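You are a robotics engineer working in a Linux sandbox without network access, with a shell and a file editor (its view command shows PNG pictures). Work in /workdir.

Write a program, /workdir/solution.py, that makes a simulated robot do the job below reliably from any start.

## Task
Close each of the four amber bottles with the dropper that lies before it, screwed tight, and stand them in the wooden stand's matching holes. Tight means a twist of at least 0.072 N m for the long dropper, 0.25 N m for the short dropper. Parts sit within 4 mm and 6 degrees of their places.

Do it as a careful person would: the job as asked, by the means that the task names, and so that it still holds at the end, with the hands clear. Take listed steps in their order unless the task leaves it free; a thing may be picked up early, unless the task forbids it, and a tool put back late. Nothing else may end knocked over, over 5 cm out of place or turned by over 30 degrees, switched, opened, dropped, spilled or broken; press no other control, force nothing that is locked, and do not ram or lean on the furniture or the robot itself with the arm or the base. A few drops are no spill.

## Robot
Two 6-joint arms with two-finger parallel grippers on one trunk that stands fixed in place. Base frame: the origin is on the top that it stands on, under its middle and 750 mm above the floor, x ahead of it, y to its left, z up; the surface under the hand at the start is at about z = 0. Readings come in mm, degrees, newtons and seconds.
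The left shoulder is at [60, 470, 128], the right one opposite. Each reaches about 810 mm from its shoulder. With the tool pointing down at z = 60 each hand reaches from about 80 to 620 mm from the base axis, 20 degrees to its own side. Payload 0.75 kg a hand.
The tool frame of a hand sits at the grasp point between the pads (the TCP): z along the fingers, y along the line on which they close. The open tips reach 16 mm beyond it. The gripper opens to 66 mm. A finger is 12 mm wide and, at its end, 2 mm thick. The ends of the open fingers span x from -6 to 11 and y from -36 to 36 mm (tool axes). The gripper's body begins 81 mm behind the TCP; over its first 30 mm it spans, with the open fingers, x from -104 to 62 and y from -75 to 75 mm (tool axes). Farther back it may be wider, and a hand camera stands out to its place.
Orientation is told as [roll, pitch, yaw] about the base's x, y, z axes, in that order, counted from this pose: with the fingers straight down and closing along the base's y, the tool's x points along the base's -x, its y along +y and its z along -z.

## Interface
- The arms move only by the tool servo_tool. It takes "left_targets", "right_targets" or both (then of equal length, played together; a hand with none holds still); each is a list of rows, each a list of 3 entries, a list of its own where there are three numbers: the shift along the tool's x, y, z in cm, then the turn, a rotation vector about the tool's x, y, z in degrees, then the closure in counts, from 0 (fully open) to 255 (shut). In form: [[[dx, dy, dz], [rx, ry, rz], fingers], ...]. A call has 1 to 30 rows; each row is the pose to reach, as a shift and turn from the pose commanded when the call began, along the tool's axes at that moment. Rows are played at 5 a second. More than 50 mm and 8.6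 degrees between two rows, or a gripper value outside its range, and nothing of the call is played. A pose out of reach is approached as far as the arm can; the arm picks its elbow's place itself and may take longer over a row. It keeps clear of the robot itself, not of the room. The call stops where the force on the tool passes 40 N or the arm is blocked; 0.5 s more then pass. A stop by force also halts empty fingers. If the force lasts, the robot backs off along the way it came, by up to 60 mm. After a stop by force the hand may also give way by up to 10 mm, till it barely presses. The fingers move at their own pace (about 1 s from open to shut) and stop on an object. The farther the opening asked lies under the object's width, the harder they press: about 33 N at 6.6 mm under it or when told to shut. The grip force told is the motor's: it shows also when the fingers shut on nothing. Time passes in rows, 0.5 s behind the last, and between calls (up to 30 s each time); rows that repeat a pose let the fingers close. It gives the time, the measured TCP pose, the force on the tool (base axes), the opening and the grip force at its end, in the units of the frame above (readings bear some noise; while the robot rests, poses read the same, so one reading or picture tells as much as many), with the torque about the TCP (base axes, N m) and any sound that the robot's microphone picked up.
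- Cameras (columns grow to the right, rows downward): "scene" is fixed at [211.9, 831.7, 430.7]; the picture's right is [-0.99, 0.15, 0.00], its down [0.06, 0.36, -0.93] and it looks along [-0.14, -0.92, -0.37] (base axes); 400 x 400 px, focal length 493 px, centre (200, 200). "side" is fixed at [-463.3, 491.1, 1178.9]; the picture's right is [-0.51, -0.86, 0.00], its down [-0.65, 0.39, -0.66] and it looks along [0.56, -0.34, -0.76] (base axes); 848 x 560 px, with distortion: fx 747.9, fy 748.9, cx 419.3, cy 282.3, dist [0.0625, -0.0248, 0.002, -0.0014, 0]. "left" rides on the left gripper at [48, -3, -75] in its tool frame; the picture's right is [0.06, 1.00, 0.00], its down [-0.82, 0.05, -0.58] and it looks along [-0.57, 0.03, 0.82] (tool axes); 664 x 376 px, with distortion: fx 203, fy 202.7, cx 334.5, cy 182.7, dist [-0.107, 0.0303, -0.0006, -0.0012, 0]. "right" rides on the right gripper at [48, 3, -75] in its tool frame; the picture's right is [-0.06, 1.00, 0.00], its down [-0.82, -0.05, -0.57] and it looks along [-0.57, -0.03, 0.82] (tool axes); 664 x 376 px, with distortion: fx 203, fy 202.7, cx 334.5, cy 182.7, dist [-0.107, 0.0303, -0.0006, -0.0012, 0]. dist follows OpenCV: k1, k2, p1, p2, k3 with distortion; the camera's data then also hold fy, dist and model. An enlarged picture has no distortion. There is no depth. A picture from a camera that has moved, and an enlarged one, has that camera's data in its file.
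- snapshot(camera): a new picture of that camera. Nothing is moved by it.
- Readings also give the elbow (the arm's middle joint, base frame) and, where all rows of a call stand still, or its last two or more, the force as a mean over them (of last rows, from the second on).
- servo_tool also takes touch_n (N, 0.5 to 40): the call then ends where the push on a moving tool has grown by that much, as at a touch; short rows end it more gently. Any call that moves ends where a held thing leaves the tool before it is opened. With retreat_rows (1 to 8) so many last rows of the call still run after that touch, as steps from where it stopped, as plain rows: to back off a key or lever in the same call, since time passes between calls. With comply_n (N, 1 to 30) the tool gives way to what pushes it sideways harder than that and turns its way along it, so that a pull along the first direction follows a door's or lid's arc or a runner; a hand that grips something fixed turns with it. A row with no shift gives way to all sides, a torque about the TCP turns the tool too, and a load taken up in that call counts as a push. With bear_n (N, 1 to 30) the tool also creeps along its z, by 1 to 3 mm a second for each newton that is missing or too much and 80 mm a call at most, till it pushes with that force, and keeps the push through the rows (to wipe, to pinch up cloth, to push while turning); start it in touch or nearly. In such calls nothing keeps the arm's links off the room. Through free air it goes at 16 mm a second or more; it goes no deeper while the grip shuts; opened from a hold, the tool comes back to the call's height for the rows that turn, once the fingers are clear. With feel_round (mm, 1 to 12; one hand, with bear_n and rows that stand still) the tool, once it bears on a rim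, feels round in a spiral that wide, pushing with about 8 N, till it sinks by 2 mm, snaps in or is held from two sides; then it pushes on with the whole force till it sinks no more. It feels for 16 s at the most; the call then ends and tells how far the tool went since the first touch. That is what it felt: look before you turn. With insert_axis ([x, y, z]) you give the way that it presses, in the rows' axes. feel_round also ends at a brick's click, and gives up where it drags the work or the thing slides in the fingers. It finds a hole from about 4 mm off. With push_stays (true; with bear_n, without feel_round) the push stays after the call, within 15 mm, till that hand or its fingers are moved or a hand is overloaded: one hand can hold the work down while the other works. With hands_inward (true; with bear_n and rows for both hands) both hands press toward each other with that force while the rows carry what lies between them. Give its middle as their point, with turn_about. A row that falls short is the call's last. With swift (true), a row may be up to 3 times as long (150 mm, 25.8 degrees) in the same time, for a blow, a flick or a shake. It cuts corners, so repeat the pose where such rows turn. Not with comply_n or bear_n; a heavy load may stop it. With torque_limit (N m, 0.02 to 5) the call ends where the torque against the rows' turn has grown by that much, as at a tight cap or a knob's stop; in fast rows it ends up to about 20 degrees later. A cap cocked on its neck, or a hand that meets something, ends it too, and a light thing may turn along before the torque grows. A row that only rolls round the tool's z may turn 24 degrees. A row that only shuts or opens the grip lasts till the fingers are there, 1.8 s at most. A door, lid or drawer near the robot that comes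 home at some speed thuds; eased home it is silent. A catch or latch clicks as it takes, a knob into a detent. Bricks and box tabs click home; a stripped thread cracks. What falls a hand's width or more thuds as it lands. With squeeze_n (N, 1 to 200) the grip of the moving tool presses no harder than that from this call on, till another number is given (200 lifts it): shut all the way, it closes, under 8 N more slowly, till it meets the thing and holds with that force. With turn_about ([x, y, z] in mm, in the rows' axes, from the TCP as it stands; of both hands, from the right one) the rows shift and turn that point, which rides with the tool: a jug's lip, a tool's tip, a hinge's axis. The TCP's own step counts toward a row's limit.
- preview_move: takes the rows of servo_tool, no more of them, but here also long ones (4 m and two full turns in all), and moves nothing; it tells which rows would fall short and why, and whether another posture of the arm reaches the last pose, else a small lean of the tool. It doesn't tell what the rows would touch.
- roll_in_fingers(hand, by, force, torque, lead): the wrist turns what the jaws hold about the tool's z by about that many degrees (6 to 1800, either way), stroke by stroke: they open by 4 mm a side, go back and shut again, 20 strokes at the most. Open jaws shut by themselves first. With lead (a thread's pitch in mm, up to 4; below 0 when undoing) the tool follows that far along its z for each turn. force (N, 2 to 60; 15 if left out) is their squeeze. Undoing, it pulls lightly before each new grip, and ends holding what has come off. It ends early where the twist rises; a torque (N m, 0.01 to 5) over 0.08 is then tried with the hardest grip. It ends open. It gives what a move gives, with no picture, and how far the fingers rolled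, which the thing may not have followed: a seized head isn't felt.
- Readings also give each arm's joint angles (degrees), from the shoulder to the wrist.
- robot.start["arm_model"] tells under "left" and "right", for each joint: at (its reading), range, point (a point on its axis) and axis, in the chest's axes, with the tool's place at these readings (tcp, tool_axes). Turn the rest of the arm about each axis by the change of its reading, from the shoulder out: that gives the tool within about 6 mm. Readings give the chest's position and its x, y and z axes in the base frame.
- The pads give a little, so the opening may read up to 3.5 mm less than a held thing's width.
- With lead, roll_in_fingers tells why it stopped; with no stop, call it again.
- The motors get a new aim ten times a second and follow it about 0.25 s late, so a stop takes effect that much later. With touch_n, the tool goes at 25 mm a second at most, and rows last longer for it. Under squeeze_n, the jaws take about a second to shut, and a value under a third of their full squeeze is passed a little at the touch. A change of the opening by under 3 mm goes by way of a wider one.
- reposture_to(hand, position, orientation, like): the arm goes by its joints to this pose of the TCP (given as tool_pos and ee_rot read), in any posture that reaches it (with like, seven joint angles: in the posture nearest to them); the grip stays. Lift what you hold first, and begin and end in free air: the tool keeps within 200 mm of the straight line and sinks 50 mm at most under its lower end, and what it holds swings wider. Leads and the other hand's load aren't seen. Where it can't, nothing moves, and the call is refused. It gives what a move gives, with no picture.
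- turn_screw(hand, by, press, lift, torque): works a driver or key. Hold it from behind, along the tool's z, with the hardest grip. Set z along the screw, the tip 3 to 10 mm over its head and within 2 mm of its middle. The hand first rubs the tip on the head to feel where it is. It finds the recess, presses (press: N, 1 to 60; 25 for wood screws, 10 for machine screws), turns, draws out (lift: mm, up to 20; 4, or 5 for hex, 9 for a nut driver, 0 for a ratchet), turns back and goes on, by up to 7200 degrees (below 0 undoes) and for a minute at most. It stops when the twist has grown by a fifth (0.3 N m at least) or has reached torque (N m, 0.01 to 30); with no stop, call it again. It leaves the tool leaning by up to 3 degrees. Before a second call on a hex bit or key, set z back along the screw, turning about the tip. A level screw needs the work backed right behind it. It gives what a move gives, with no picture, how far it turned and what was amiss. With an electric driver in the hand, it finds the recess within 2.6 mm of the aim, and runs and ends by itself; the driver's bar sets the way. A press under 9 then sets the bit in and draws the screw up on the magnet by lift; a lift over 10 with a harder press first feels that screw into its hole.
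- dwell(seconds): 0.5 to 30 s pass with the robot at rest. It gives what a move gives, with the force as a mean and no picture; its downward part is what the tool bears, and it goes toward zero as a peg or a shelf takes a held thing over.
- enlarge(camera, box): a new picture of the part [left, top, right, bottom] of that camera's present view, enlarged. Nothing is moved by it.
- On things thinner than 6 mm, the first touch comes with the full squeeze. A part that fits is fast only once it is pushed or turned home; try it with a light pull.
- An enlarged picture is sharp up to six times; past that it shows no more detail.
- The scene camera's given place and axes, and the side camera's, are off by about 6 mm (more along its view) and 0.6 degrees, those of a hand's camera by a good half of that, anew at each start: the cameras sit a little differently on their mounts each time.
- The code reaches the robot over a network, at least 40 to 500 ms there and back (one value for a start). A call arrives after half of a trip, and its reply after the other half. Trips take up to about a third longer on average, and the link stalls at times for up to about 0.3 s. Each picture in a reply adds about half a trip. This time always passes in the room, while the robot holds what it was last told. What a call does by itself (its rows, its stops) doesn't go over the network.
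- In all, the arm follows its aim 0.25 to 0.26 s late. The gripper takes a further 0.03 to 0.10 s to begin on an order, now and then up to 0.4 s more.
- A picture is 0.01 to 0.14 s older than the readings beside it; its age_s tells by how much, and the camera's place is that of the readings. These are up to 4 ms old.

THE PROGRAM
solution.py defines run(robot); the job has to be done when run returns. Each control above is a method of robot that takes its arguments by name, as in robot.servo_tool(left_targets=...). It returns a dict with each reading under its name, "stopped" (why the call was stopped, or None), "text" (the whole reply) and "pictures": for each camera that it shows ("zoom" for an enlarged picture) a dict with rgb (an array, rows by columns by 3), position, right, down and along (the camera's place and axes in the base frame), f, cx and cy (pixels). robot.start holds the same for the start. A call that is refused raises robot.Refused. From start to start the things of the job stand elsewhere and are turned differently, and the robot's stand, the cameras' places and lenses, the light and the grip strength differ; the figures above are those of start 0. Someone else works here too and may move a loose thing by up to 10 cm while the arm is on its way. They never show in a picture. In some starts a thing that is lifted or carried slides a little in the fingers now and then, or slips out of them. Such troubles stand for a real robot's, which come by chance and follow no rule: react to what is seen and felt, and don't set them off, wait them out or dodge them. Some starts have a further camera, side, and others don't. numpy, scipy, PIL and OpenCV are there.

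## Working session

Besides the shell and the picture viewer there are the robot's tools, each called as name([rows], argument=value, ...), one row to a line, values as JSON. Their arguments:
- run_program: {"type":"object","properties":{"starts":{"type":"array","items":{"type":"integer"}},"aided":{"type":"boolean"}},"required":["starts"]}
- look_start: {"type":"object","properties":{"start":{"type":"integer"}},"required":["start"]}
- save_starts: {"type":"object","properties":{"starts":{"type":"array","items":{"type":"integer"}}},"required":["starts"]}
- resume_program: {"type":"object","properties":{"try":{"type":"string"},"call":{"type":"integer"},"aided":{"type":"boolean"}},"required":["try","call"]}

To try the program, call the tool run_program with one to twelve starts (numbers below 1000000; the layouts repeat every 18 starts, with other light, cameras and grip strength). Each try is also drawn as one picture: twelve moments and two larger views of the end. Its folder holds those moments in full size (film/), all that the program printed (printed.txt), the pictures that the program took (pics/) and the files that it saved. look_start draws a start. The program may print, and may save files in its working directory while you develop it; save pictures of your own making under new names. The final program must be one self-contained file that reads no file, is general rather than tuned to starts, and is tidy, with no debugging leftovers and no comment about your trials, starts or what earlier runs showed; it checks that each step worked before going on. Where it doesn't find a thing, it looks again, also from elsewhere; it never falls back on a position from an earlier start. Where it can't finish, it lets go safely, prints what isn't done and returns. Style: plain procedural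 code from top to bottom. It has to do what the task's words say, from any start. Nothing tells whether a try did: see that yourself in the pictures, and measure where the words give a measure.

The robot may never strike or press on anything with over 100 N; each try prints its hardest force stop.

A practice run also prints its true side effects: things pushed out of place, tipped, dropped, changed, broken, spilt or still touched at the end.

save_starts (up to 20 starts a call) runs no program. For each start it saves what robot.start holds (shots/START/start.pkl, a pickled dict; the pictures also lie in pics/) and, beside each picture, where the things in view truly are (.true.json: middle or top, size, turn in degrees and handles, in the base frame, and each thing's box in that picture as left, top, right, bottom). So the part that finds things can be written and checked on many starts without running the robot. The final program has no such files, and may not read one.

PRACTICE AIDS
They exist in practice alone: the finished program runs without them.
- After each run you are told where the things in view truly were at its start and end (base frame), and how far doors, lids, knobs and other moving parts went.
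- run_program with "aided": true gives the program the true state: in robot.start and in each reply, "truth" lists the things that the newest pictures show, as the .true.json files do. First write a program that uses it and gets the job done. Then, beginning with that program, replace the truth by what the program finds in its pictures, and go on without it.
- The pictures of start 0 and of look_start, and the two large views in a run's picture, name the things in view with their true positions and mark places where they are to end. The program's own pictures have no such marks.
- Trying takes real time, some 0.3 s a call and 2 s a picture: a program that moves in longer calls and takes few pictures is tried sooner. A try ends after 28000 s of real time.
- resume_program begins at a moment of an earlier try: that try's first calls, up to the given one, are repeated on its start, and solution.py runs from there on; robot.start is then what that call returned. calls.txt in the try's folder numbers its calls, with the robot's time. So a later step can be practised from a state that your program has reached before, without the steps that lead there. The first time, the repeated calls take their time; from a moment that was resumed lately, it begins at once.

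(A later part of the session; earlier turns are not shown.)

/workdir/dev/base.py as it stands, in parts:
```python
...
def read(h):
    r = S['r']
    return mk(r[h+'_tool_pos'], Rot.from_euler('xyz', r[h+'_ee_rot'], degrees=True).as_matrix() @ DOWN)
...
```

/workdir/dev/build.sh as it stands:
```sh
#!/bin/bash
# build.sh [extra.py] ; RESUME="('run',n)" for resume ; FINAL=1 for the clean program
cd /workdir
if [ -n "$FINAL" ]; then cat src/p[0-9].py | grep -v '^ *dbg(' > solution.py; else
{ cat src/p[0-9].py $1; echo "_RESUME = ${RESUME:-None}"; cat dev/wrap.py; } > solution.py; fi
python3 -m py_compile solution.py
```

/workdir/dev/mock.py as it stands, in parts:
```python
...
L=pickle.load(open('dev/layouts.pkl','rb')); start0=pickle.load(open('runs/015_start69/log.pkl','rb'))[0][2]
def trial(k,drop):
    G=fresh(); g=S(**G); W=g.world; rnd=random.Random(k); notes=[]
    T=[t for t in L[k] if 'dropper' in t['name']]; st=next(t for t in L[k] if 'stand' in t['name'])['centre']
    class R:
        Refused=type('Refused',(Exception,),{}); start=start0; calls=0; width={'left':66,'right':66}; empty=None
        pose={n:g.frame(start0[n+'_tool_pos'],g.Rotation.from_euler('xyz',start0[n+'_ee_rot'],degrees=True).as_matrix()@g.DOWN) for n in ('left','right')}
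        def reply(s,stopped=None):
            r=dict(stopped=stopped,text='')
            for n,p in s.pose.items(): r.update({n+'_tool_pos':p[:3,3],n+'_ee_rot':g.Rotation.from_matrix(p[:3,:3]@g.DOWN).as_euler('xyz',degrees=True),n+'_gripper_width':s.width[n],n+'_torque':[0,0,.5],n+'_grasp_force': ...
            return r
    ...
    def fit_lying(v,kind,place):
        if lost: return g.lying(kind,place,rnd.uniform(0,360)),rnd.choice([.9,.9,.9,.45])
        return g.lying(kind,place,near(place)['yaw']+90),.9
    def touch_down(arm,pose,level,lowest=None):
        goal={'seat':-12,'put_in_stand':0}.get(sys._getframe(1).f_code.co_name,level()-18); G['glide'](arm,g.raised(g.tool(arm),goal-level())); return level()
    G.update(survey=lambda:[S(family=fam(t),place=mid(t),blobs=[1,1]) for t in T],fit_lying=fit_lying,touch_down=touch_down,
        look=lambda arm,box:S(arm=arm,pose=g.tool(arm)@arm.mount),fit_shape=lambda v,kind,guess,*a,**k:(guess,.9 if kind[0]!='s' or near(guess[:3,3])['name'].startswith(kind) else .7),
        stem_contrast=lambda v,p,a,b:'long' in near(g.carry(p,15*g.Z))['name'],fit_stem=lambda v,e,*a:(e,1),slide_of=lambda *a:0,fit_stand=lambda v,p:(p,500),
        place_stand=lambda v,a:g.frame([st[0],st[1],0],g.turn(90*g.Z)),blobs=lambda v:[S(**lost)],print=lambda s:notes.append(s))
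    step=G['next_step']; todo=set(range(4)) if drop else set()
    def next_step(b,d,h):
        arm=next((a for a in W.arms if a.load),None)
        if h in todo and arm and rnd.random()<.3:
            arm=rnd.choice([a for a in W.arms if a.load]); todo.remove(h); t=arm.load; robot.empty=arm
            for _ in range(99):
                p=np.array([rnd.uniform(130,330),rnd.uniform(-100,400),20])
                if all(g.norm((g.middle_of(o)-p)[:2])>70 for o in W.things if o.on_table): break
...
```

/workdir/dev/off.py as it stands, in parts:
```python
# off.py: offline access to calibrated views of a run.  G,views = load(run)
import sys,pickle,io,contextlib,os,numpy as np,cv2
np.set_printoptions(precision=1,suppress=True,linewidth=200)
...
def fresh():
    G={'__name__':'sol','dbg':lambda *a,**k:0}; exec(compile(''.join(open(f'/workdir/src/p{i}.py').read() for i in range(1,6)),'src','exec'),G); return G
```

```bash
cd /workdir && python3 - <<'E'
s=open('dev/off.py').read()
s=s.replace("""exec(compile(''.join(open(f'/workdir/src/p{i}.py').read() for i in range(1,6)),'src','exec'),G); return G""","""exec(compile(re.sub(r'(?m)^( *)dbg\\(.*$',r'\\1pass',''.join(open(f'/workdir/src/p{i}.py').read() for i in range(1,6))),'src','exec'),G); return G""").replace("import sys,pickle","import re,sys,pickle")
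open('dev/off.py','w').write(s)
E
time python3 dev/mock.py 2>&1 | tail -30; cat src/p2.py
```

```text
src:118: UserWarning: Gimbal lock detected. Setting third angle to zero since it is not possible to uniquely determine all angles.
Traceback (most recent call last):
  File "/workdir/dev/mock.py", line 58, in <module>
    for drop in (0,1): trial(k,drop)
                       ~~~~~^^^^^^^^
  File "/workdir/dev/mock.py", line 55, in trial
    G['next_step']=next_step; G['run'](robot)
                              ~~~~~~~~^^^^^^^
  File "src", line 1629, in run
  File "src", line 1596, in persist
  File "/workdir/dev/mock.py", line 54, in next_step
    return step(b,d,h)
  File "src", line 1529, in next_step
  File "src", line 889, in find_again
  File "src", line 889, in <lambda>
AttributeError: 'types.SimpleNamespace' object has no attribute 'place'


# ---------------------------------------------------------------- shapes

def bottle_outline(radius, height, heel, shoulder_height, shoulder_width):
    """Radius over height of a dropper bottle, from its foot to its lip."""
    arc = np.radians(np.linspace(0, 90, 5))
    foot = np.c_[radius - heel + heel * np.sin(arc), heel - heel * np.cos(arc)]
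    shoulder = np.c_[radius - shoulder_width + shoulder_width * np.cos(arc),
                     height - 18.3 - shoulder_height + shoulder_height * np.sin(arc)]
    neck = np.array([[9.7, -16.3], [9.7, -14.3], [8.7, -13.3], [8.7, -2.5], [7.9, 0], [0, 0]])
    return np.vstack([[0, 0], foot, shoulder, neck + [0, height]])


# A shape's z is its axis. A bottle starts at its foot, a dropper's cap at the collar's open end.
SHAPES = {
    'large': bottle_outline(21, 111, 4.5, 11, 11),
    'slim': bottle_outline(12.4, 58, 2.5, 4.5, 4),
    'squat': bottle_outline(14, 56.5, 2.5, 6, 5.5),
    'cap': np.array([[0, 0], [9.7, 0], [10.3, 0.7], [10.3, 15.7], [9.7, 16.7], [7.7, 16.9], [7.5, 18.5],
                     [5.05, 19.3], [5.05, 25.5], [5.9, 32], [5.9, 35.5], [5.2, 38], [3, 39.3], [0, 39.6]]),
}
COLLAR = 16.6
RESTING, SCREWED = 9.5, 13  # how far the collar reaches down over the lip
STEM_RADIUS, SHORT_STEM, LONG_STEM = 3.1, 36, 89.5
# The stand, from the middle of its underside: its half sizes and height, and its holes along x.
STAND = np.array([107, 32, 24])
HOLES = [('large', 75.5, 22.05), ('slim', 23.2, 13.3), ('squat', -27, 15.15), ('squat', -77, 15.15)]
HOLE_FLOOR = 6


def height_of(kind):
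    return SHAPES[kind][-1, 1]


def radius_of(kind):
    return SHAPES[kind][:, 0].max()


def contour(kind, eye):
    """Points and normals of a shape's outer contour as seen from `eye`, all in the shape's frame."""
    r, z = SHAPES[kind].T
    length = np.hypot(np.diff(r), np.diff(z))
    out, up = np.diff(z) / length, -np.diff(r) / length
    away, rows = norm(eye[:2]) + 1e-6, []
    for i in range(len(length)):
        cosine = (out[i] * r[i] - up[i] * (eye[2] - z[i])) / (out[i] * away + 1e-9)
        if abs(cosine) < 1:
            count = int(length[i]) + 1
            for part in (np.arange(count) + 0.5) / count:
                rows += [[r[i] + part * (r[i + 1] - r[i]), z[i] + part * (z[i + 1] - z[i]),
                          sign * np.arccos(cosine), out[i], up[i]] for sign in (-1, 1)]
        if i and out[i - 1] * up[i] > up[i - 1] * out[i]:
            for angle in np.linspace(-np.pi, np.pi, int(6.3 * r[i]) + 4, endpoint=False):
                a, b = (out[k] * (away * np.cos(angle) - r[i]) + up[k] * (eye[2] - z[i]) for k in (i - 1, i))
                if a * b < 0:
                    part = a / (a - b)
                    rows.append([r[i], z[i], angle, out[i - 1] + part * (out[i] - out[i - 1]),
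                                 up[i - 1] + part * (up[i] - up[i - 1])])
    radius, height, angle, outward, upward = np.array(rows).T
    angle = angle + np.arctan2(eye[1], eye[0])
    points = np.c_[radius * np.cos(angle), radius * np.sin(angle), height]
    normals = unit(np.c_[outward * np.cos(angle), outward * np.sin(angle), upward])
    rays = ((points + 0.3 * normals)[:, None]
            + unit(points - eye)[:, None] * np.linspace(-z[-1], z[-1], 161)[:, None])
    free = np.all(norm(rays[..., :2], axis=2) >= np.interp(rays[..., 2], z, r, 0, 0), axis=1)
    return points[free], normals[free]


# ---------------------------------------------------------------- pictures

WIDE = [70, 0, 594, 296]
FINGERTIPS = [215, 85, 455, 220]
# How a thing shows from afar: the height of its patch's middle, and the patch's least and greatest area.
PATCHES = {'cap': (8, 300, 1050), 'small': (25, 420, 1750), 'large': (55, 1750, 6500)}


def camera_frame(picture):
    axes = np.array([picture['right'], picture['down'], picture['along']]).T
    return frame(picture['position'], Rotation.from_matrix(axes).as_matrix())


def look(arm, box):
    """An enlarged picture from a hand's camera, with its brightness and its amber tint."""
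    picture = world.robot.enlarge(camera=arm.name, box=[float(edge) for edge in box])['pictures']['zoom']
    arm.read = joints_for(arm, camera_frame(picture) @ inv(arm.told_mount))
    rgb = cv2.GaussianBlur(picture['rgb'].astype(np.float32), (0, 0), 0.7)
    total = rgb.sum(axis=2) + 30
    return SimpleNamespace(arm=arm, read=arm.read, pose=tool(arm) @ arm.mount, f=picture['f'],
                           centre=np.array([picture['cx'], picture['cy']]) - 0.5, bright=rgb.mean(axis=2),
                           amber=(rgb[..., 0] - rgb[..., 2]) / total, red=(rgb[..., 0] - rgb[..., 1]) / total)


def look_at(arm, points, margin):
    """A picture enlarged so that it just holds the points and `margin` mm round them."""
    local = carry(inv(tool(arm) @ arm.mount), points)
    local = np.vstack([local + margin * way for way in (X, -X, Y, -Y)])
    local[:, 2] = np.maximum(local[:, 2], 0.4 * norm(local[:, :2], axis=1))
    spots = cv2.projectPoints(local, np.zeros(3), np.zeros(3), arm.lens, arm.distortion)[0][:, 0]
    half = np.maximum(np.ptp(spots, axis=0) / 2, 32)
    middle = np.clip((spots.min(axis=0) + spots.max(axis=0)) / 2, 0, arm.size)
    return look(arm, np.r_[np.maximum(middle - half, 0), np.minimum(middle + half, arm.size)])


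def pixels(view, points):
    local = carry(inv(view.pose), points)
    return local[..., :2] / np.maximum(local[..., 2:], 1) * view.f + view.centre


def on_level(view, spot, height):
    """The point at a given height that a pixel shows."""
    ray = view.pose[:3, :3] @ np.r_[(spot - view.centre) / view.f, 1]
    return view.pose[:3, 3] + ray * (height - view.pose[2, 3]) / min(ray[2], -1e-6)


def sample(image, spots):
    return map_coordinates(image, [spots[..., 1], spots[..., 0]], order=1, mode='nearest')


def in_picture(view, spots, border=3):
    return np.all((spots > border) & (spots < np.array(view.bright.shape[::-1]) - 1 - border), axis=-1)


def cover(view, kind):
    """How much each pixel looks like a cap or like a bottle: about 1 on it and 0 beside it."""
    tint = view.amber - view.arm.table_amber
    if kind == 'cap':
        return np.clip(1.25 - view.bright / (0.6 * view.arm.table_bright), 0, 1) * np.clip(2.5 - tint / 0.06, 0, 1)
    return np.clip(tint / 0.13, 0, 1) * np.clip(view.bright / (0.15 * view.arm.table_bright) - 1, 0, 1)


def wooden(view):
    """Which pixels are redder than amber glass."""
    tint = view.amber - view.arm.table_amber
    return (tint > 0.08) & (view.red - view.arm.table_red > 0.44 * tint)


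def find_edges(image, spots, normals, reach):
    """How far along each normal the image falls most clearly, and by how much."""
    steps = np.arange(-reach - 4, reach + 4.1, 0.5)
    values = sample(image, spots[:, None] + normals[:, None] * steps[:, None])
    fall, steps = values[:, :-14] - values[:, 14:], steps[7:-7]
    slope = np.maximum(-np.gradient(values, axis=1)[:, 7:-7], 0)
    merit = fall * np.sqrt(gaussian_filter1d(slope, 1.5, axis=1)) * np.exp(-0.2 * (steps / reach) ** 2)
    best = merit.argmax(axis=1)
    weights = slope ** 2 * (np.abs(steps - steps[best][:, None]) <= 2) + 1e-12
    return (weights * steps).sum(axis=1) / weights.sum(axis=1), fall[np.arange(len(best)), best]


def robust_fit(misses, spread, start, scale):
    """The parameters that make `misses` small, ignoring outliers; `spread` is their prior about 0."""
    x = np.array(start, float)
    for width in (4, 4, 2, 2, 2):
        miss = misses(x) / scale
        slopes = np.array([misses(x + step) / scale - miss for step in 0.01 * np.eye(len(x))]).T / 0.01
        weighted = slopes.T / (1 + (miss / width) ** 2) / 9
        x -= np.linalg.solve(weighted @ slopes + np.diag(spread ** -2.0), weighted @ miss + x / spread ** 2)
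    return x


def silhouette(view, kind, pose, scale):
    angles = np.linspace(0, 2 * np.pi, 24, endpoint=False)
    rings = [pixels(view, carry(pose, np.c_[r * np.cos(angles), r * np.sin(angles), np.full(24, z)]))
             for r, z in SHAPES[kind]]
    mask = np.zeros(np.round(np.array(view.bright.shape) * scale).astype(int), np.float32)
    for a, b in zip(rings, rings[1:]):
        corners = np.clip(np.vstack([a, b]) * scale * 8, -1e5, 1e5).astype(np.int32)
        cv2.fillConvexPoly(mask, cv2.convexHull(corners), 1.0, shift=3)
    return mask


def slide_onto(view, kind, pose, span):
    """The shift, up to `span` mm, that lays a shape best over its likeness in the picture; its score."""
    depth = carry(inv(view.pose) @ pose, height_of(kind) / 2 * Z)[2]
    pad = int(span * view.f / max(depth, 30) / 4) + 1
    image = cv2.resize(cover(view, kind), None, fx=0.25, fy=0.25, interpolation=cv2.INTER_AREA) - 0.5
    mask = silhouette(view, kind, pose, 0.25)
    scores = cv2.matchTemplate(np.pad(image.astype(np.float32), pad),
                               2 * mask - cv2.dilate(mask, np.ones((7, 7))), cv2.TM_CCORR)
    _, score, _, spot = cv2.minMaxLoc(scores)
    return view.pose[:3, :2] @ (np.array(spot) - pad) * 4 * depth / view.f, score


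def fit_shape(view, kind, guess, spread, pivot=None, span=0, foot=False):
    """Lays a shape's contour on the picture. Gives its pose and the share of the contour that fits.

    `spread` tells how far the guess may be off: along the shape's x, y and z at the height
    `pivot` on its axis, and in its tilt about x and y. With `foot` only a bottle's foot is
    fitted, seen from above against wood: there the glass mirrors the light.
    """
    pivot = (height_of(kind) / 2 if pivot is None else pivot) * Z
    spread, image = np.r_[spread, 0.4], np.log(view.bright + 8) - 3 * view.red if foot else cover(view, kind)
    if kind == 'cap':
        gloss = 2 * int(2 * view.f / norm(guess[:3, 3] - view.pose[:3, 3])) + 1
        image = cv2.morphologyEx(-np.log(view.bright + 0.1 * view.arm.table_bright), cv2.MORPH_CLOSE,
                                 cv2.getStructuringElement(cv2.MORPH_ELLIPSE, (gloss, gloss)))

    def placed(x):
        return guess @ frame(pivot + x[:3], turn([x[3], x[4], 0])) @ frame(-pivot)

    x = np.zeros(6)
    if span:
        x[:3] = guess[:3, :3].T @ slide_onto(view, kind, guess, span)[0]
    for reach in (24, 16, 10, 6, 4, 3):
        pose = placed(x)
        points, normals = contour(kind, (inv(pose) @ view.pose)[:3, 3])
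        if foot:
            points, normals = points[points[:, 2] < 20], normals[points[:, 2] < 20]
        spots = pixels(view, carry(pose, points - x[5] * normals))
        ways = unit((normals @ pose[:3, :3].T @ view.pose[:3, :3])[:, :2])
        offsets, falls = find_edges(image, spots, ways, reach)
        edges = spots + ways * offsets[:, None]
        seen = (falls > 0.3) & in_picture(view, edges)

        def misses(x):
            return ((pixels(view, carry(placed(x), points - x[5] * normals)) - edges) * ways).sum(axis=1)[seen]

        x = robust_fit(misses, spread, x, max(0.7, reach / 6))
    distance = norm(placed(x)[:3, 3] - view.pose[:3, 3])
    return placed(x), np.sum(np.abs(misses(x)) < max(1.5, 0.45 * view.f / distance)) / max(len(points), 50)


def slide_of(view, kind, pose):
    """How far a shape between the fingers has slid down its axis, by the rows of the picture that it fills."""
    slides, rows = np.arange(-4, 34, 0.5), np.arange(len(view.bright))
    section = np.vstack([SHAPES[kind] @ [side * X, Z] for side in (-1, 1)])
    across, down = pixels(view, carry(pose, section - slides[:, None, None] * Z)).T
    middle = np.c_[np.polyval(np.polyfit(down.ravel(), across.ravel(), 1), rows), rows]
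    filled = np.cumsum(sample(cv2.blur(cover(view, kind), (25, 1)), middle) - 0.4)
    scores = np.interp(down.max(axis=0), rows, filled) - np.interp(down.min(axis=0), rows, filled)
    return slides[np.argmax(scores - np.abs(slides) * view.f / 3000)]


def stem_contrast(view, cap, start, end):
    """How clearly a glass stem shows along a lying cap's axis between two distances from its collar."""
    along, across = np.meshgrid(np.arange(start, end, 0.5), np.arange(-12, 12, 0.2), indexing='ij')
    best = 0
    for swerve in np.radians(np.arange(-3, 3.1, 0.5)):
        spots = pixels(view, carry(cap, np.stack([0 * along, across + swerve * along, -along], axis=-1)))
        strip = np.log(sample(view.bright, spots) + 5)
        detail = np.median(gaussian_filter1d(strip, 1) - gaussian_filter1d(strip, 8), axis=0)
        best = max(best, np.std(detail[np.abs(across[0]) < STEM_RADIUS + 1.5]))
    return best


def fit_stem(view, ends, swerve, reach):
    """Shifts two points on a held stem sideways onto the light bar that it makes in the picture.

    The first may move by `reach` mm, the second by `swerve` more. Gives them and the bar's clearness.
    """
    across = unit(np.cross(ends[1] - ends[0], ends[0] - view.pose[:3, 3]))
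    parts, offsets = np.linspace(0, 1, 50), np.arange(-30, 30.1, 0.1)
    line = np.linspace(*ends, 50)[:, None] + offsets[:, None] * across

    def shade(aside):
        return np.log(sample(view.bright, pixels(view, line + aside * across)) + 0.05 * view.arm.table_bright)

    steps = [np.tanh(3 * (shade(side * (STEM_RADIUS - 0.4)) - shade(side * (STEM_RADIUS + 0.4)))) for side in (-1, 1)]
    left, right = (np.maximum(step, -0.7 * step) for step in steps)
    bar = (left + right - 0.5 * np.abs(left - right)) / 2
    shifts = np.array([[first, first + more] for first in np.arange(-reach, reach + 0.1, 0.2)
                       for more in np.arange(-swerve, swerve + 0.1, 0.2)])
    columns = np.round((shifts @ [1 - parts, parts] + 30) / 0.1).astype(int)
    scores = bar[np.arange(50), columns].mean(axis=1)
    weights = np.maximum(scores - 0.9 * scores.max(), 0) + 1e-12
    return ends + (weights @ shifts / weights.sum())[:, None] * across, scores.max()


def place_stand(view, around):
    """The stand's rough pose in a picture, by its lit top with the dark holes in it."""
    grid = np.mgrid[-260:260:2, -260:260:2].transpose(2, 1, 0) + around[:2]
    spots = pixels(view, np.dstack([grid, np.full(grid.shape[:2], STAND[2])]))
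    wood, bright = (sample(wooden(view) * 1.0, spots) > 0.5) & in_picture(view, spots), sample(view.bright, spots)
    if wood.sum() < 700:
        return None
    top = (wood & (bright > 0.65 * np.percentile(bright[wood], 75))).astype(np.float32)
    best = (0, None)
    for azimuth in range(0, 360, 4):
        x, y = (np.mgrid[-124:125:2, -124:125:2].transpose(2, 1, 0) @ turn(azimuth * Z)[:2, :2]).transpose(2, 0, 1)
        beyond = np.maximum(np.abs(x) - STAND[0], np.abs(y) - STAND[1])
        template = np.where(beyond < 0, 1, np.where(beyond < 12, -0.5, 0))
        for _, place, radius in HOLES:
            template[np.hypot(x - place, y) < radius] = -1
        _, score, _, (i, k) = cv2.minMaxLoc(cv2.matchTemplate(top, template.astype(np.float32), cv2.TM_CCORR))
        if score > best[0]:
            best = score, frame(np.r_[grid[k + 62, i + 62], 0], turn(azimuth * Z))
    return best[1]


def fit_stand(view, guess):
    """Lays the stand's contour and hole rims on the picture. Gives its pose and the length that fits."""
    corners = np.array([[x, y, z] for x in (-1, 1) for y in (-1, 1) for z in (0, 1)]) * STAND
    hull = corners[cv2.convexHull(pixels(view, carry(guess, corners)).astype(np.float32), returnPoints=False)[:, 0]]
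    sides = [np.linspace(a, b, int(norm(b - a) / 2))[1:-1] for a, b in zip(hull, np.roll(hull, -1, axis=0))]
    rims = [np.c_[place + radius * np.cos(angles), radius * np.sin(angles), np.full(len(angles), STAND[2] - 1.5)]
            for _, place, radius in HOLES for angles in [np.arange(0, 2 * np.pi, 1 / radius)]]
    points = np.vstack(sides + rims)
    ahead = points + 0.01 * np.vstack([np.gradient(line, axis=0) for line in sides + rims])
    inside = np.vstack([np.tile(STAND[2] / 2 * Z, (len(line), 1)) for line in sides]
                       + [np.tile(line.mean(axis=0), (len(line), 1)) for line in rims])
    is_rim = np.arange(len(points)) >= sum(len(line) for line in sides)
    tint = np.clip((view.red - view.arm.table_red) / 0.14, 0, 1)

    def placed(x):
        return frame(x[:3]) @ guess @ frame(np.zeros(3), turn(x[3] * Z))

    x = np.zeros(4)
    for reach in (24, 16, 10, 6, 4, 3):
        spots = pixels(view, carry(placed(x), points))
        ways = unit(pixels(view, carry(placed(x), ahead)) - spots) @ [[0, 1], [-1, 0]]
        ways *= np.sign((ways * (spots - pixels(view, carry(placed(x), inside)))).sum(axis=1))[:, None]
        offsets, falls = np.where(is_rim, find_edges(-np.log(view.bright + 8), spots, ways, reach),
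                                  find_edges(tint, spots, ways, reach))
        edges = spots + ways * offsets[:, None]
        seen = (falls > 0.3) & in_picture(view, edges)

        def misses(x):
            return ((pixels(view, carry(placed(x), points)) - edges) * ways).sum(axis=1)[seen]

        x = robust_fit(misses, np.array([8, 8, 2.5, 4]), x, max(0.7, reach / 6))
    return placed(x), np.sum(np.abs(misses(x)) < 2)


def blobs(view):
    """Amber and black patches on the table that could be bottles or caps."""
    found = []
    for kind in ('squat', 'cap'):
        count, labels = cv2.connectedComponents((cover(view, kind) > 0.5).astype(np.uint8))
        for label in range(1, count):
            rows, columns = np.nonzero(labels == label)
            spots = np.c_[columns, rows]
            local = carry(inv(view.pose), on_level(view, spots.mean(axis=0), 20))
            area = len(rows) * local[2] ** 3 / norm(local) / view.f ** 2
            family = 'cap' if kind == 'cap' else 'large' if area > 1750 else 'small'
            level, least, most = PATCHES[family]
            place = on_level(view, spots.mean(axis=0), level)
            if (len(rows) > 20 and least < area < most and norm(local) < 700 and in_picture(view, spots, 0).all()
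                    and -30 < place[0] < 540 and -280 < place[1] < 640
                    and (kind == 'cap' or np.mean(wooden(view)[rows, columns]) < 0.5)):
                found.append(SimpleNamespace(family=family, view=view, spot=spots.mean(axis=0), place=place))
    return found


# ---------------------------------------------------------------- calibration

def finger_edges(width):
    """Points on the fingertips' contour in the tool frame, and the contour's direction at each."""
    points, ways = [], []
    for side in (-1, 1):
        y = side * width / 2
        for a, b in (([4.65, y, TIPS], [-4.65, y, TIPS]), ([-4.65, y, TIPS], [-8.1, y, TIPS - 20]),
                     ([7.1, y + side * 11.3, TIPS - 14], [4.65, y + side * 3.8, TIPS])):
            points += list(np.linspace(a, b, 14)[1:-1])
            ways += [side * np.subtract(b, a)] * 12
    return np.array(points), np.array(ways)


def locate_camera(arm, views):
    """Finds where the camera sits on the hand from pictures of the open fingertips."""
    points, ways = finger_edges(arm.width)

    def mount(x):
        return frame(x[:3] + TIPS * Z, turn(x[3:])) @ frame(-TIPS * Z)

    x = np.zeros(6)
    for view in views:
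        view.pose = arm.told_mount
    for reach in (30, 20, 12, 8, 5, 3):
        found = []
        for view in views:
            spots = pixels(view, carry(inv(mount(x)), points))
            normals = unit(pixels(view, carry(inv(mount(x)), points + 0.01 * ways)) - spots) @ [[0, 1], [-1, 0]]
            offsets, falls = find_edges(-np.log(view.bright + 8), spots, normals, reach)
            seen = (falls > 0.15) & in_picture(view, spots)
            found.append((view, spots + normals * offsets[:, None], normals, seen))

        def misses(x):
            return np.concatenate([((pixels(view, carry(inv(mount(x)), points)) - edges) * normals).sum(axis=1)[seen]
                                   for view, edges, normals, seen in found])

        x = robust_fit(misses, np.array([6, 6, 6, 0.4, 0.4, 0.4]), x, max(0.5, reach / 8))
    dbg('fingers', x, np.sum(np.abs(misses(x)) < 1.5) / len(points) / len(views))
    if np.sum(np.abs(misses(x)) < 1.5) < 0.4 * len(points) * len(views):
        raise Trouble(f'the {arm.name} camera does not show its fingertips clearly')
    arm.mount = arm.rough_mount = mount(x) @ arm.told_mount


def match(found, marks):
    """Adds each patch to the mark that it shows, allowing for a common shift, or makes it a new mark."""
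    def pairs(shift):
        near = sorted((norm((blob.place + shift - mark.place)[:2]), i, k) for i, blob in enumerate(found)
                      for k, mark in enumerate(marks) if blob.family == mark.family)
        chosen = {}
        for gap, i, k in near:
            if gap < 32 and i not in chosen and all(k != other for other, _ in chosen.values()):
                chosen[i] = k, gap
        return chosen

    shifts = [np.zeros(3)] + [mark.place - blob.place for blob in found for mark in marks
                              if blob.family == mark.family and norm((mark.place - blob.place)[:2]) < 90]
    best = pairs(max(shifts, key=lambda shift: sum(1 - gap / 50 for _, gap in pairs(shift).values())
                     - norm(shift[:2]) / 100))
    for i, blob in enumerate(found):
        if i in best:
            marks[best[i][0]].blobs.append(blob)
        else:
            marks.append(SimpleNamespace(family=blob.family, place=blob.place, blobs=[blob]))


def adjust(marks):
    """Fits the joints' offsets, the cameras' mounts and the marks' places to all sightings."""
    spread = np.tile([1.5, 1.2, 1.2, 3, 2, 4, 0.6, 0.6, 0.6, 0.4, 0.4, 0.4], 2)
    views = list({id(blob.view): blob.view for mark in marks for blob in mark.blobs}.values())
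    levels = np.array([PATCHES[mark.family][0] for mark in marks])

    def errors(x):
        for arm, part in zip(world.arms, x[:24].reshape(2, 12)):
            arm.fitted, arm.offset = part, part[:6]
            arm.mount = frame(part[6:9] + TIPS * Z, turn(part[9:])) @ frame(-TIPS * Z) @ arm.rough_mount
        for view in views:
            view.pose = forward(view.arm, view.read + view.arm.offset) @ view.arm.mount
        misses = []
        for mark, place in zip(marks, x[24:].reshape(-1, 3)):
            mark.place = place
            for blob in mark.blobs:
                distance = norm(place - blob.view.pose[:3, 3])
                miss = (pixels(blob.view, place) - blob.spot) * distance / blob.view.f
                miss /= (1 + distance / 400) * (4 if mark.family == 'large' else 1)
                misses.append(miss / (1 + miss @ miss / 6) ** 0.35)
        return np.r_[np.ravel(misses), x[:24] / spread, (x[26::3] - levels) / 1.5]

    start = np.r_[world.arms[0].fitted, world.arms[1].fitted, np.ravel([mark.place for mark in marks])]
    errors(least_squares(errors, start, max_nfev=8).x)
real	0m3.524s
user	0m3.409s
sys	0m0.237s
```

```bash
cd /workdir && sed -i 's/print=lambda s:notes.append(s))/print=lambda s:(notes.append(s),os.environ.get("V") and print(s)))/' dev/mock.py && V=1 python3 -W ignore dev/mock.py 0 2>&1 | head -20
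```

```text
Trouble: the stem does not line up with the neck.
Trouble: something is in the way of the fingers at the large bottle.
Traceback (most recent call last):
  File "/workdir/dev/mock.py", line 58, in <module>
    for drop in (0,1): trial(k,drop)
                       ~~~~~^^^^^^^^
  File "/workdir/dev/mock.py", line 55, in trial
    G['next_step']=next_step; G['run'](robot)
                              ~~~~~~~~^^^^^^^
  File "src", line 1629, in run
  File "src", line 1596, in persist
  File "/workdir/dev/mock.py", line 54, in next_step
    return step(b,d,h)
  File "src", line 1529, in next_step
  File "src", line 889, in find_again
  File "src", line 889, in <lambda>
AttributeError: 'types.SimpleNamespace' object has no attribute 'place'
```

```bash
cd /workdir && cat > /tmp/dbgmock.py <<'E'
import re,sys
s=open('/workdir/dev/mock.py').read()
s=s.replace("G=fresh();","G=fresh2();").replace("def trial(","""def fresh2():
    G={'__name__':'sol','dbg':lambda *a,when=True,**k:when and print(*a),'check':lambda *a:0,'true_gap':lambda:0,'true_foot':lambda *a:0}; exec(compile(''.join(open(f'/workdir/src/p{i}.py').read() for i in range(1,6)),'src','exec'),G); return G
def trial(""")
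exec(s)
E
V=1 python3 -W ignore /tmp/dbgmock.py 0 2>&1 | sed -n 10,70p | cut -c1-200
```

```text
inspect left cap [183.9 127.8  10. ] [183.9 127.8  10.3] 0.9 0
stem 0 0
inspect left cap [281.7 109.   10. ] [281.7 109.   10.3] 0.9 0
slimmish -0.20000000000000007
inspect left small [132.   9.  28.] [132.    9.   28.2] 0.9 0
stem 0 0
inspect right cap [ 171.  -106.4   10. ] [ 171.  -106.4   10.3] 0.9 0
stand [ 350. -360.    0.] 90.0 500
===== 0 large
pick left large 0 0 18.0
sight large 0.9 [0. 0. 0.] 0
at grasp [-0.1  0.3 -4.5] 0
gripped left 20
side 0.9 [0. 0. 0.] 0
side 0.9 [0. 0. 0.] 0
gripped right 20
pick left cap 0 0 18.0
sight cap 0.9 [-0.1 -0.  -0.1] 0
at grasp [ 1.4 -0.2  0.1] 0
gripped left 20
slide right large 0.0 20 0
held right 0.9 [0. 0. 0.] [ 0. -0. -0.] 0 0
slide left cap 0.0 20 0
 stem right 0.9 1.0 [1.6 1.5] [ 0. -0.  0.]
 stem left 0.9 1.0 [1.6 0.7] [ 0. -0.  0.]
line up [-1.5  2.5  0. ] [-1.5  1.5  0. ] [ 0. -0.  0.] 111.61772340461653 0
 stem right 0.9 1.0 [1.6 1.7] [ 0. -0.  0.]
 stem left 0.9 1.0 [1.8 0.8] [ 0. -0.  0.]
line up [-1.5  2.7  0. ] [-1.7  1.7  0. ] [ 0. -0.  0.] 111.10916861454959 0
 stem right 0.9 1.0 [1.6 1.7] [ 0. -0.  0.]
 stem left 0.9 1.0 [1.8 0.8] [ 0. -0.  0.]
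line up [-1.5  2.7  0. ] [-1.7  1.7  0. ] [ 0. -0.  0.] 111.10954160059325 0
 stem right 0.9 1.0 [1.6 1.7] [ 0. -0.  0.]
 stem left 0.9 1.0 [1.8 0.8] [0. 0. 0.]
line up [-1.5  2.7  0. ] [-1.7  1.7  0. ] [ 0. -0.  0.] 111.10954164018233 0
Trouble: the stem does not line up with the neck.
TROUBLE the stem does not line up with the neck
slide right large 0.0 20 0
held right 0.9 [-0.  0.  0.] [ 0.  0. -0.] 0 0
slide left cap 0.0 20 0
 stem right 0.9 1.0 [1.6 1.7] [-0.  0.  0.]
 stem left 0.9 1.0 [ 0.5 -1.4] [ 0. -0.  0.]
line up [-1.6  1.2  0. ] [-1.7 -0.7  0. ] [ 0. -0.  0.] 115.3683052670429 0
 stem right 0.9 1.0 [1.7 1.8] [-0.  0.  0.]
 stem left 0.9 1.0 [-1.9 -2.1] [-0.  0. -0.]
line up [-1.7 -1.4  0. ] [-1.8 -1.6  0. ] [ 0. -0.  0.] 37.103278338118855 0
over lip [0. 0.] 13.930466806482556 0
touched -22.105012072011235 0
released 0
cap 0.9 [0. 0. 0.] 0.0 0
stroke 239.9991172907229 0.5 20 0
cap 0.9 [0. 0. 0.] 0.0 0
stroke 479.99663136221466 0.5 20 0
cap 0.9 [0. 0. 0.] 0.0 0
 tighten -118.41980197261512 0.5 20 0 0
TIGHT True 0
cap 0.9 [0. 0. 0.] 0.0 0
gripped left 20
slide left large 0.0 20 0
set down [ 1.2  3.2 -3.5] 0
pick right large 0 0 18.0
```

```bash
cd /workdir && sed -i "s/G=fresh(); g=S/G=fresh(); G['SLACK']=np.zeros(6); g=S/" dev/mock.py && time python3 -W ignore dev/mock.py 2>&1 | tail -30
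```

```text
0 0 362 4 []
0 1 503 3 ['Trouble: the long dropper is nowhere to be seen.', 'Not done: the large bottle is not closed and in its hole.', 'reach left glide/draw_back', 'reach left swing/travel', 'reach right glide/draw_back', 'reach right swing/travel']
17 0 348 4 []
17 1 497 4 []
9 0 361 4 []
9 1 483 4 ['reach right glide/draw_back', 'reach right swing/travel']
real	0m52.476s
user	0m52.390s
sys	0m0.277s
```

```bash
cd /workdir && cat dev/x3.py && dev/build.sh dev/x3.py && cp solution.py dev/sol_017.py
```

```text
# ---- fault injection (development only)
import os as _o
_S = int(_o.getcwd().split('start')[-1]) if 'start' in _o.getcwd() else -1
_FAULTS = {161: [('drop', 2, 0, 60)], 135: [('drop', 2, 0, 60), ('drop', 3, 0, 45)], 139: [('drop', 1, 0, 30), ('drop', 3, 0, 80)],
           126: [('tight', 1, 0, 30), ('side', 3)], 128: [('tight', 0, 0, 20), ('drop', 2, 0, 40)],
           130: [('tight', 1, 0, 70), ('drop', 0, 0, 20)], 132: [('side', 1), ('tight', 2, 0, 45)]}.get(_S, [])
_round0, _grip0 = look_round, grip
def look_round():
    _round0()
    for f in _FAULTS:
        if f[0] == 'stand': world.stand = frame([*f[1], 0]) @ world.stand
    return True
_step0 = next_step
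def next_step(bottle, dropper, hole):
    for f in list(_FAULTS):
        if f[0] == 'move' and f[1] == hole:
            t = world.pairs[f[1]][f[2]]; t.pose = frame([*f[3], 0]) @ t.pose; _FAULTS.remove(f); dbg('FAULT', f)
        arm = next((a for a in world.arms if a.load is bottle and from_side(a)), None)
        if f[0] == 'side' and f[1] == hole and arm:
            _FAULTS.remove(f); dbg('FAULT', f)
            world.robot.servo_tool(**{arm.name + '_targets': [[[0, 0, 0], [0, 0, 0], 110]] * 3})
            servo(arm, np.zeros((8, 2, 3)))
    return _step0(bottle, dropper, hole)
def grip(arm, thing, pose, height):
    was = thing.on_table
    _grip0(arm, thing, pose, height)
    for f in list(_FAULTS):
        if f[0] in ('drop', 'tight') and was and thing is world.pairs[f[1]][f[2]] and (f[0] == 'drop' or thing.tight):
            _FAULTS.remove(f); dbg('FAULT', f)
            glide(arm, raised(tool(arm), f[3]), stride=20)
            world.robot.servo_tool(**{arm.name + '_targets': [[[0, 0, 0], [0, 0, 0], 150]] * 3})
            servo(arm, np.zeros((8, 2, 3)))
```

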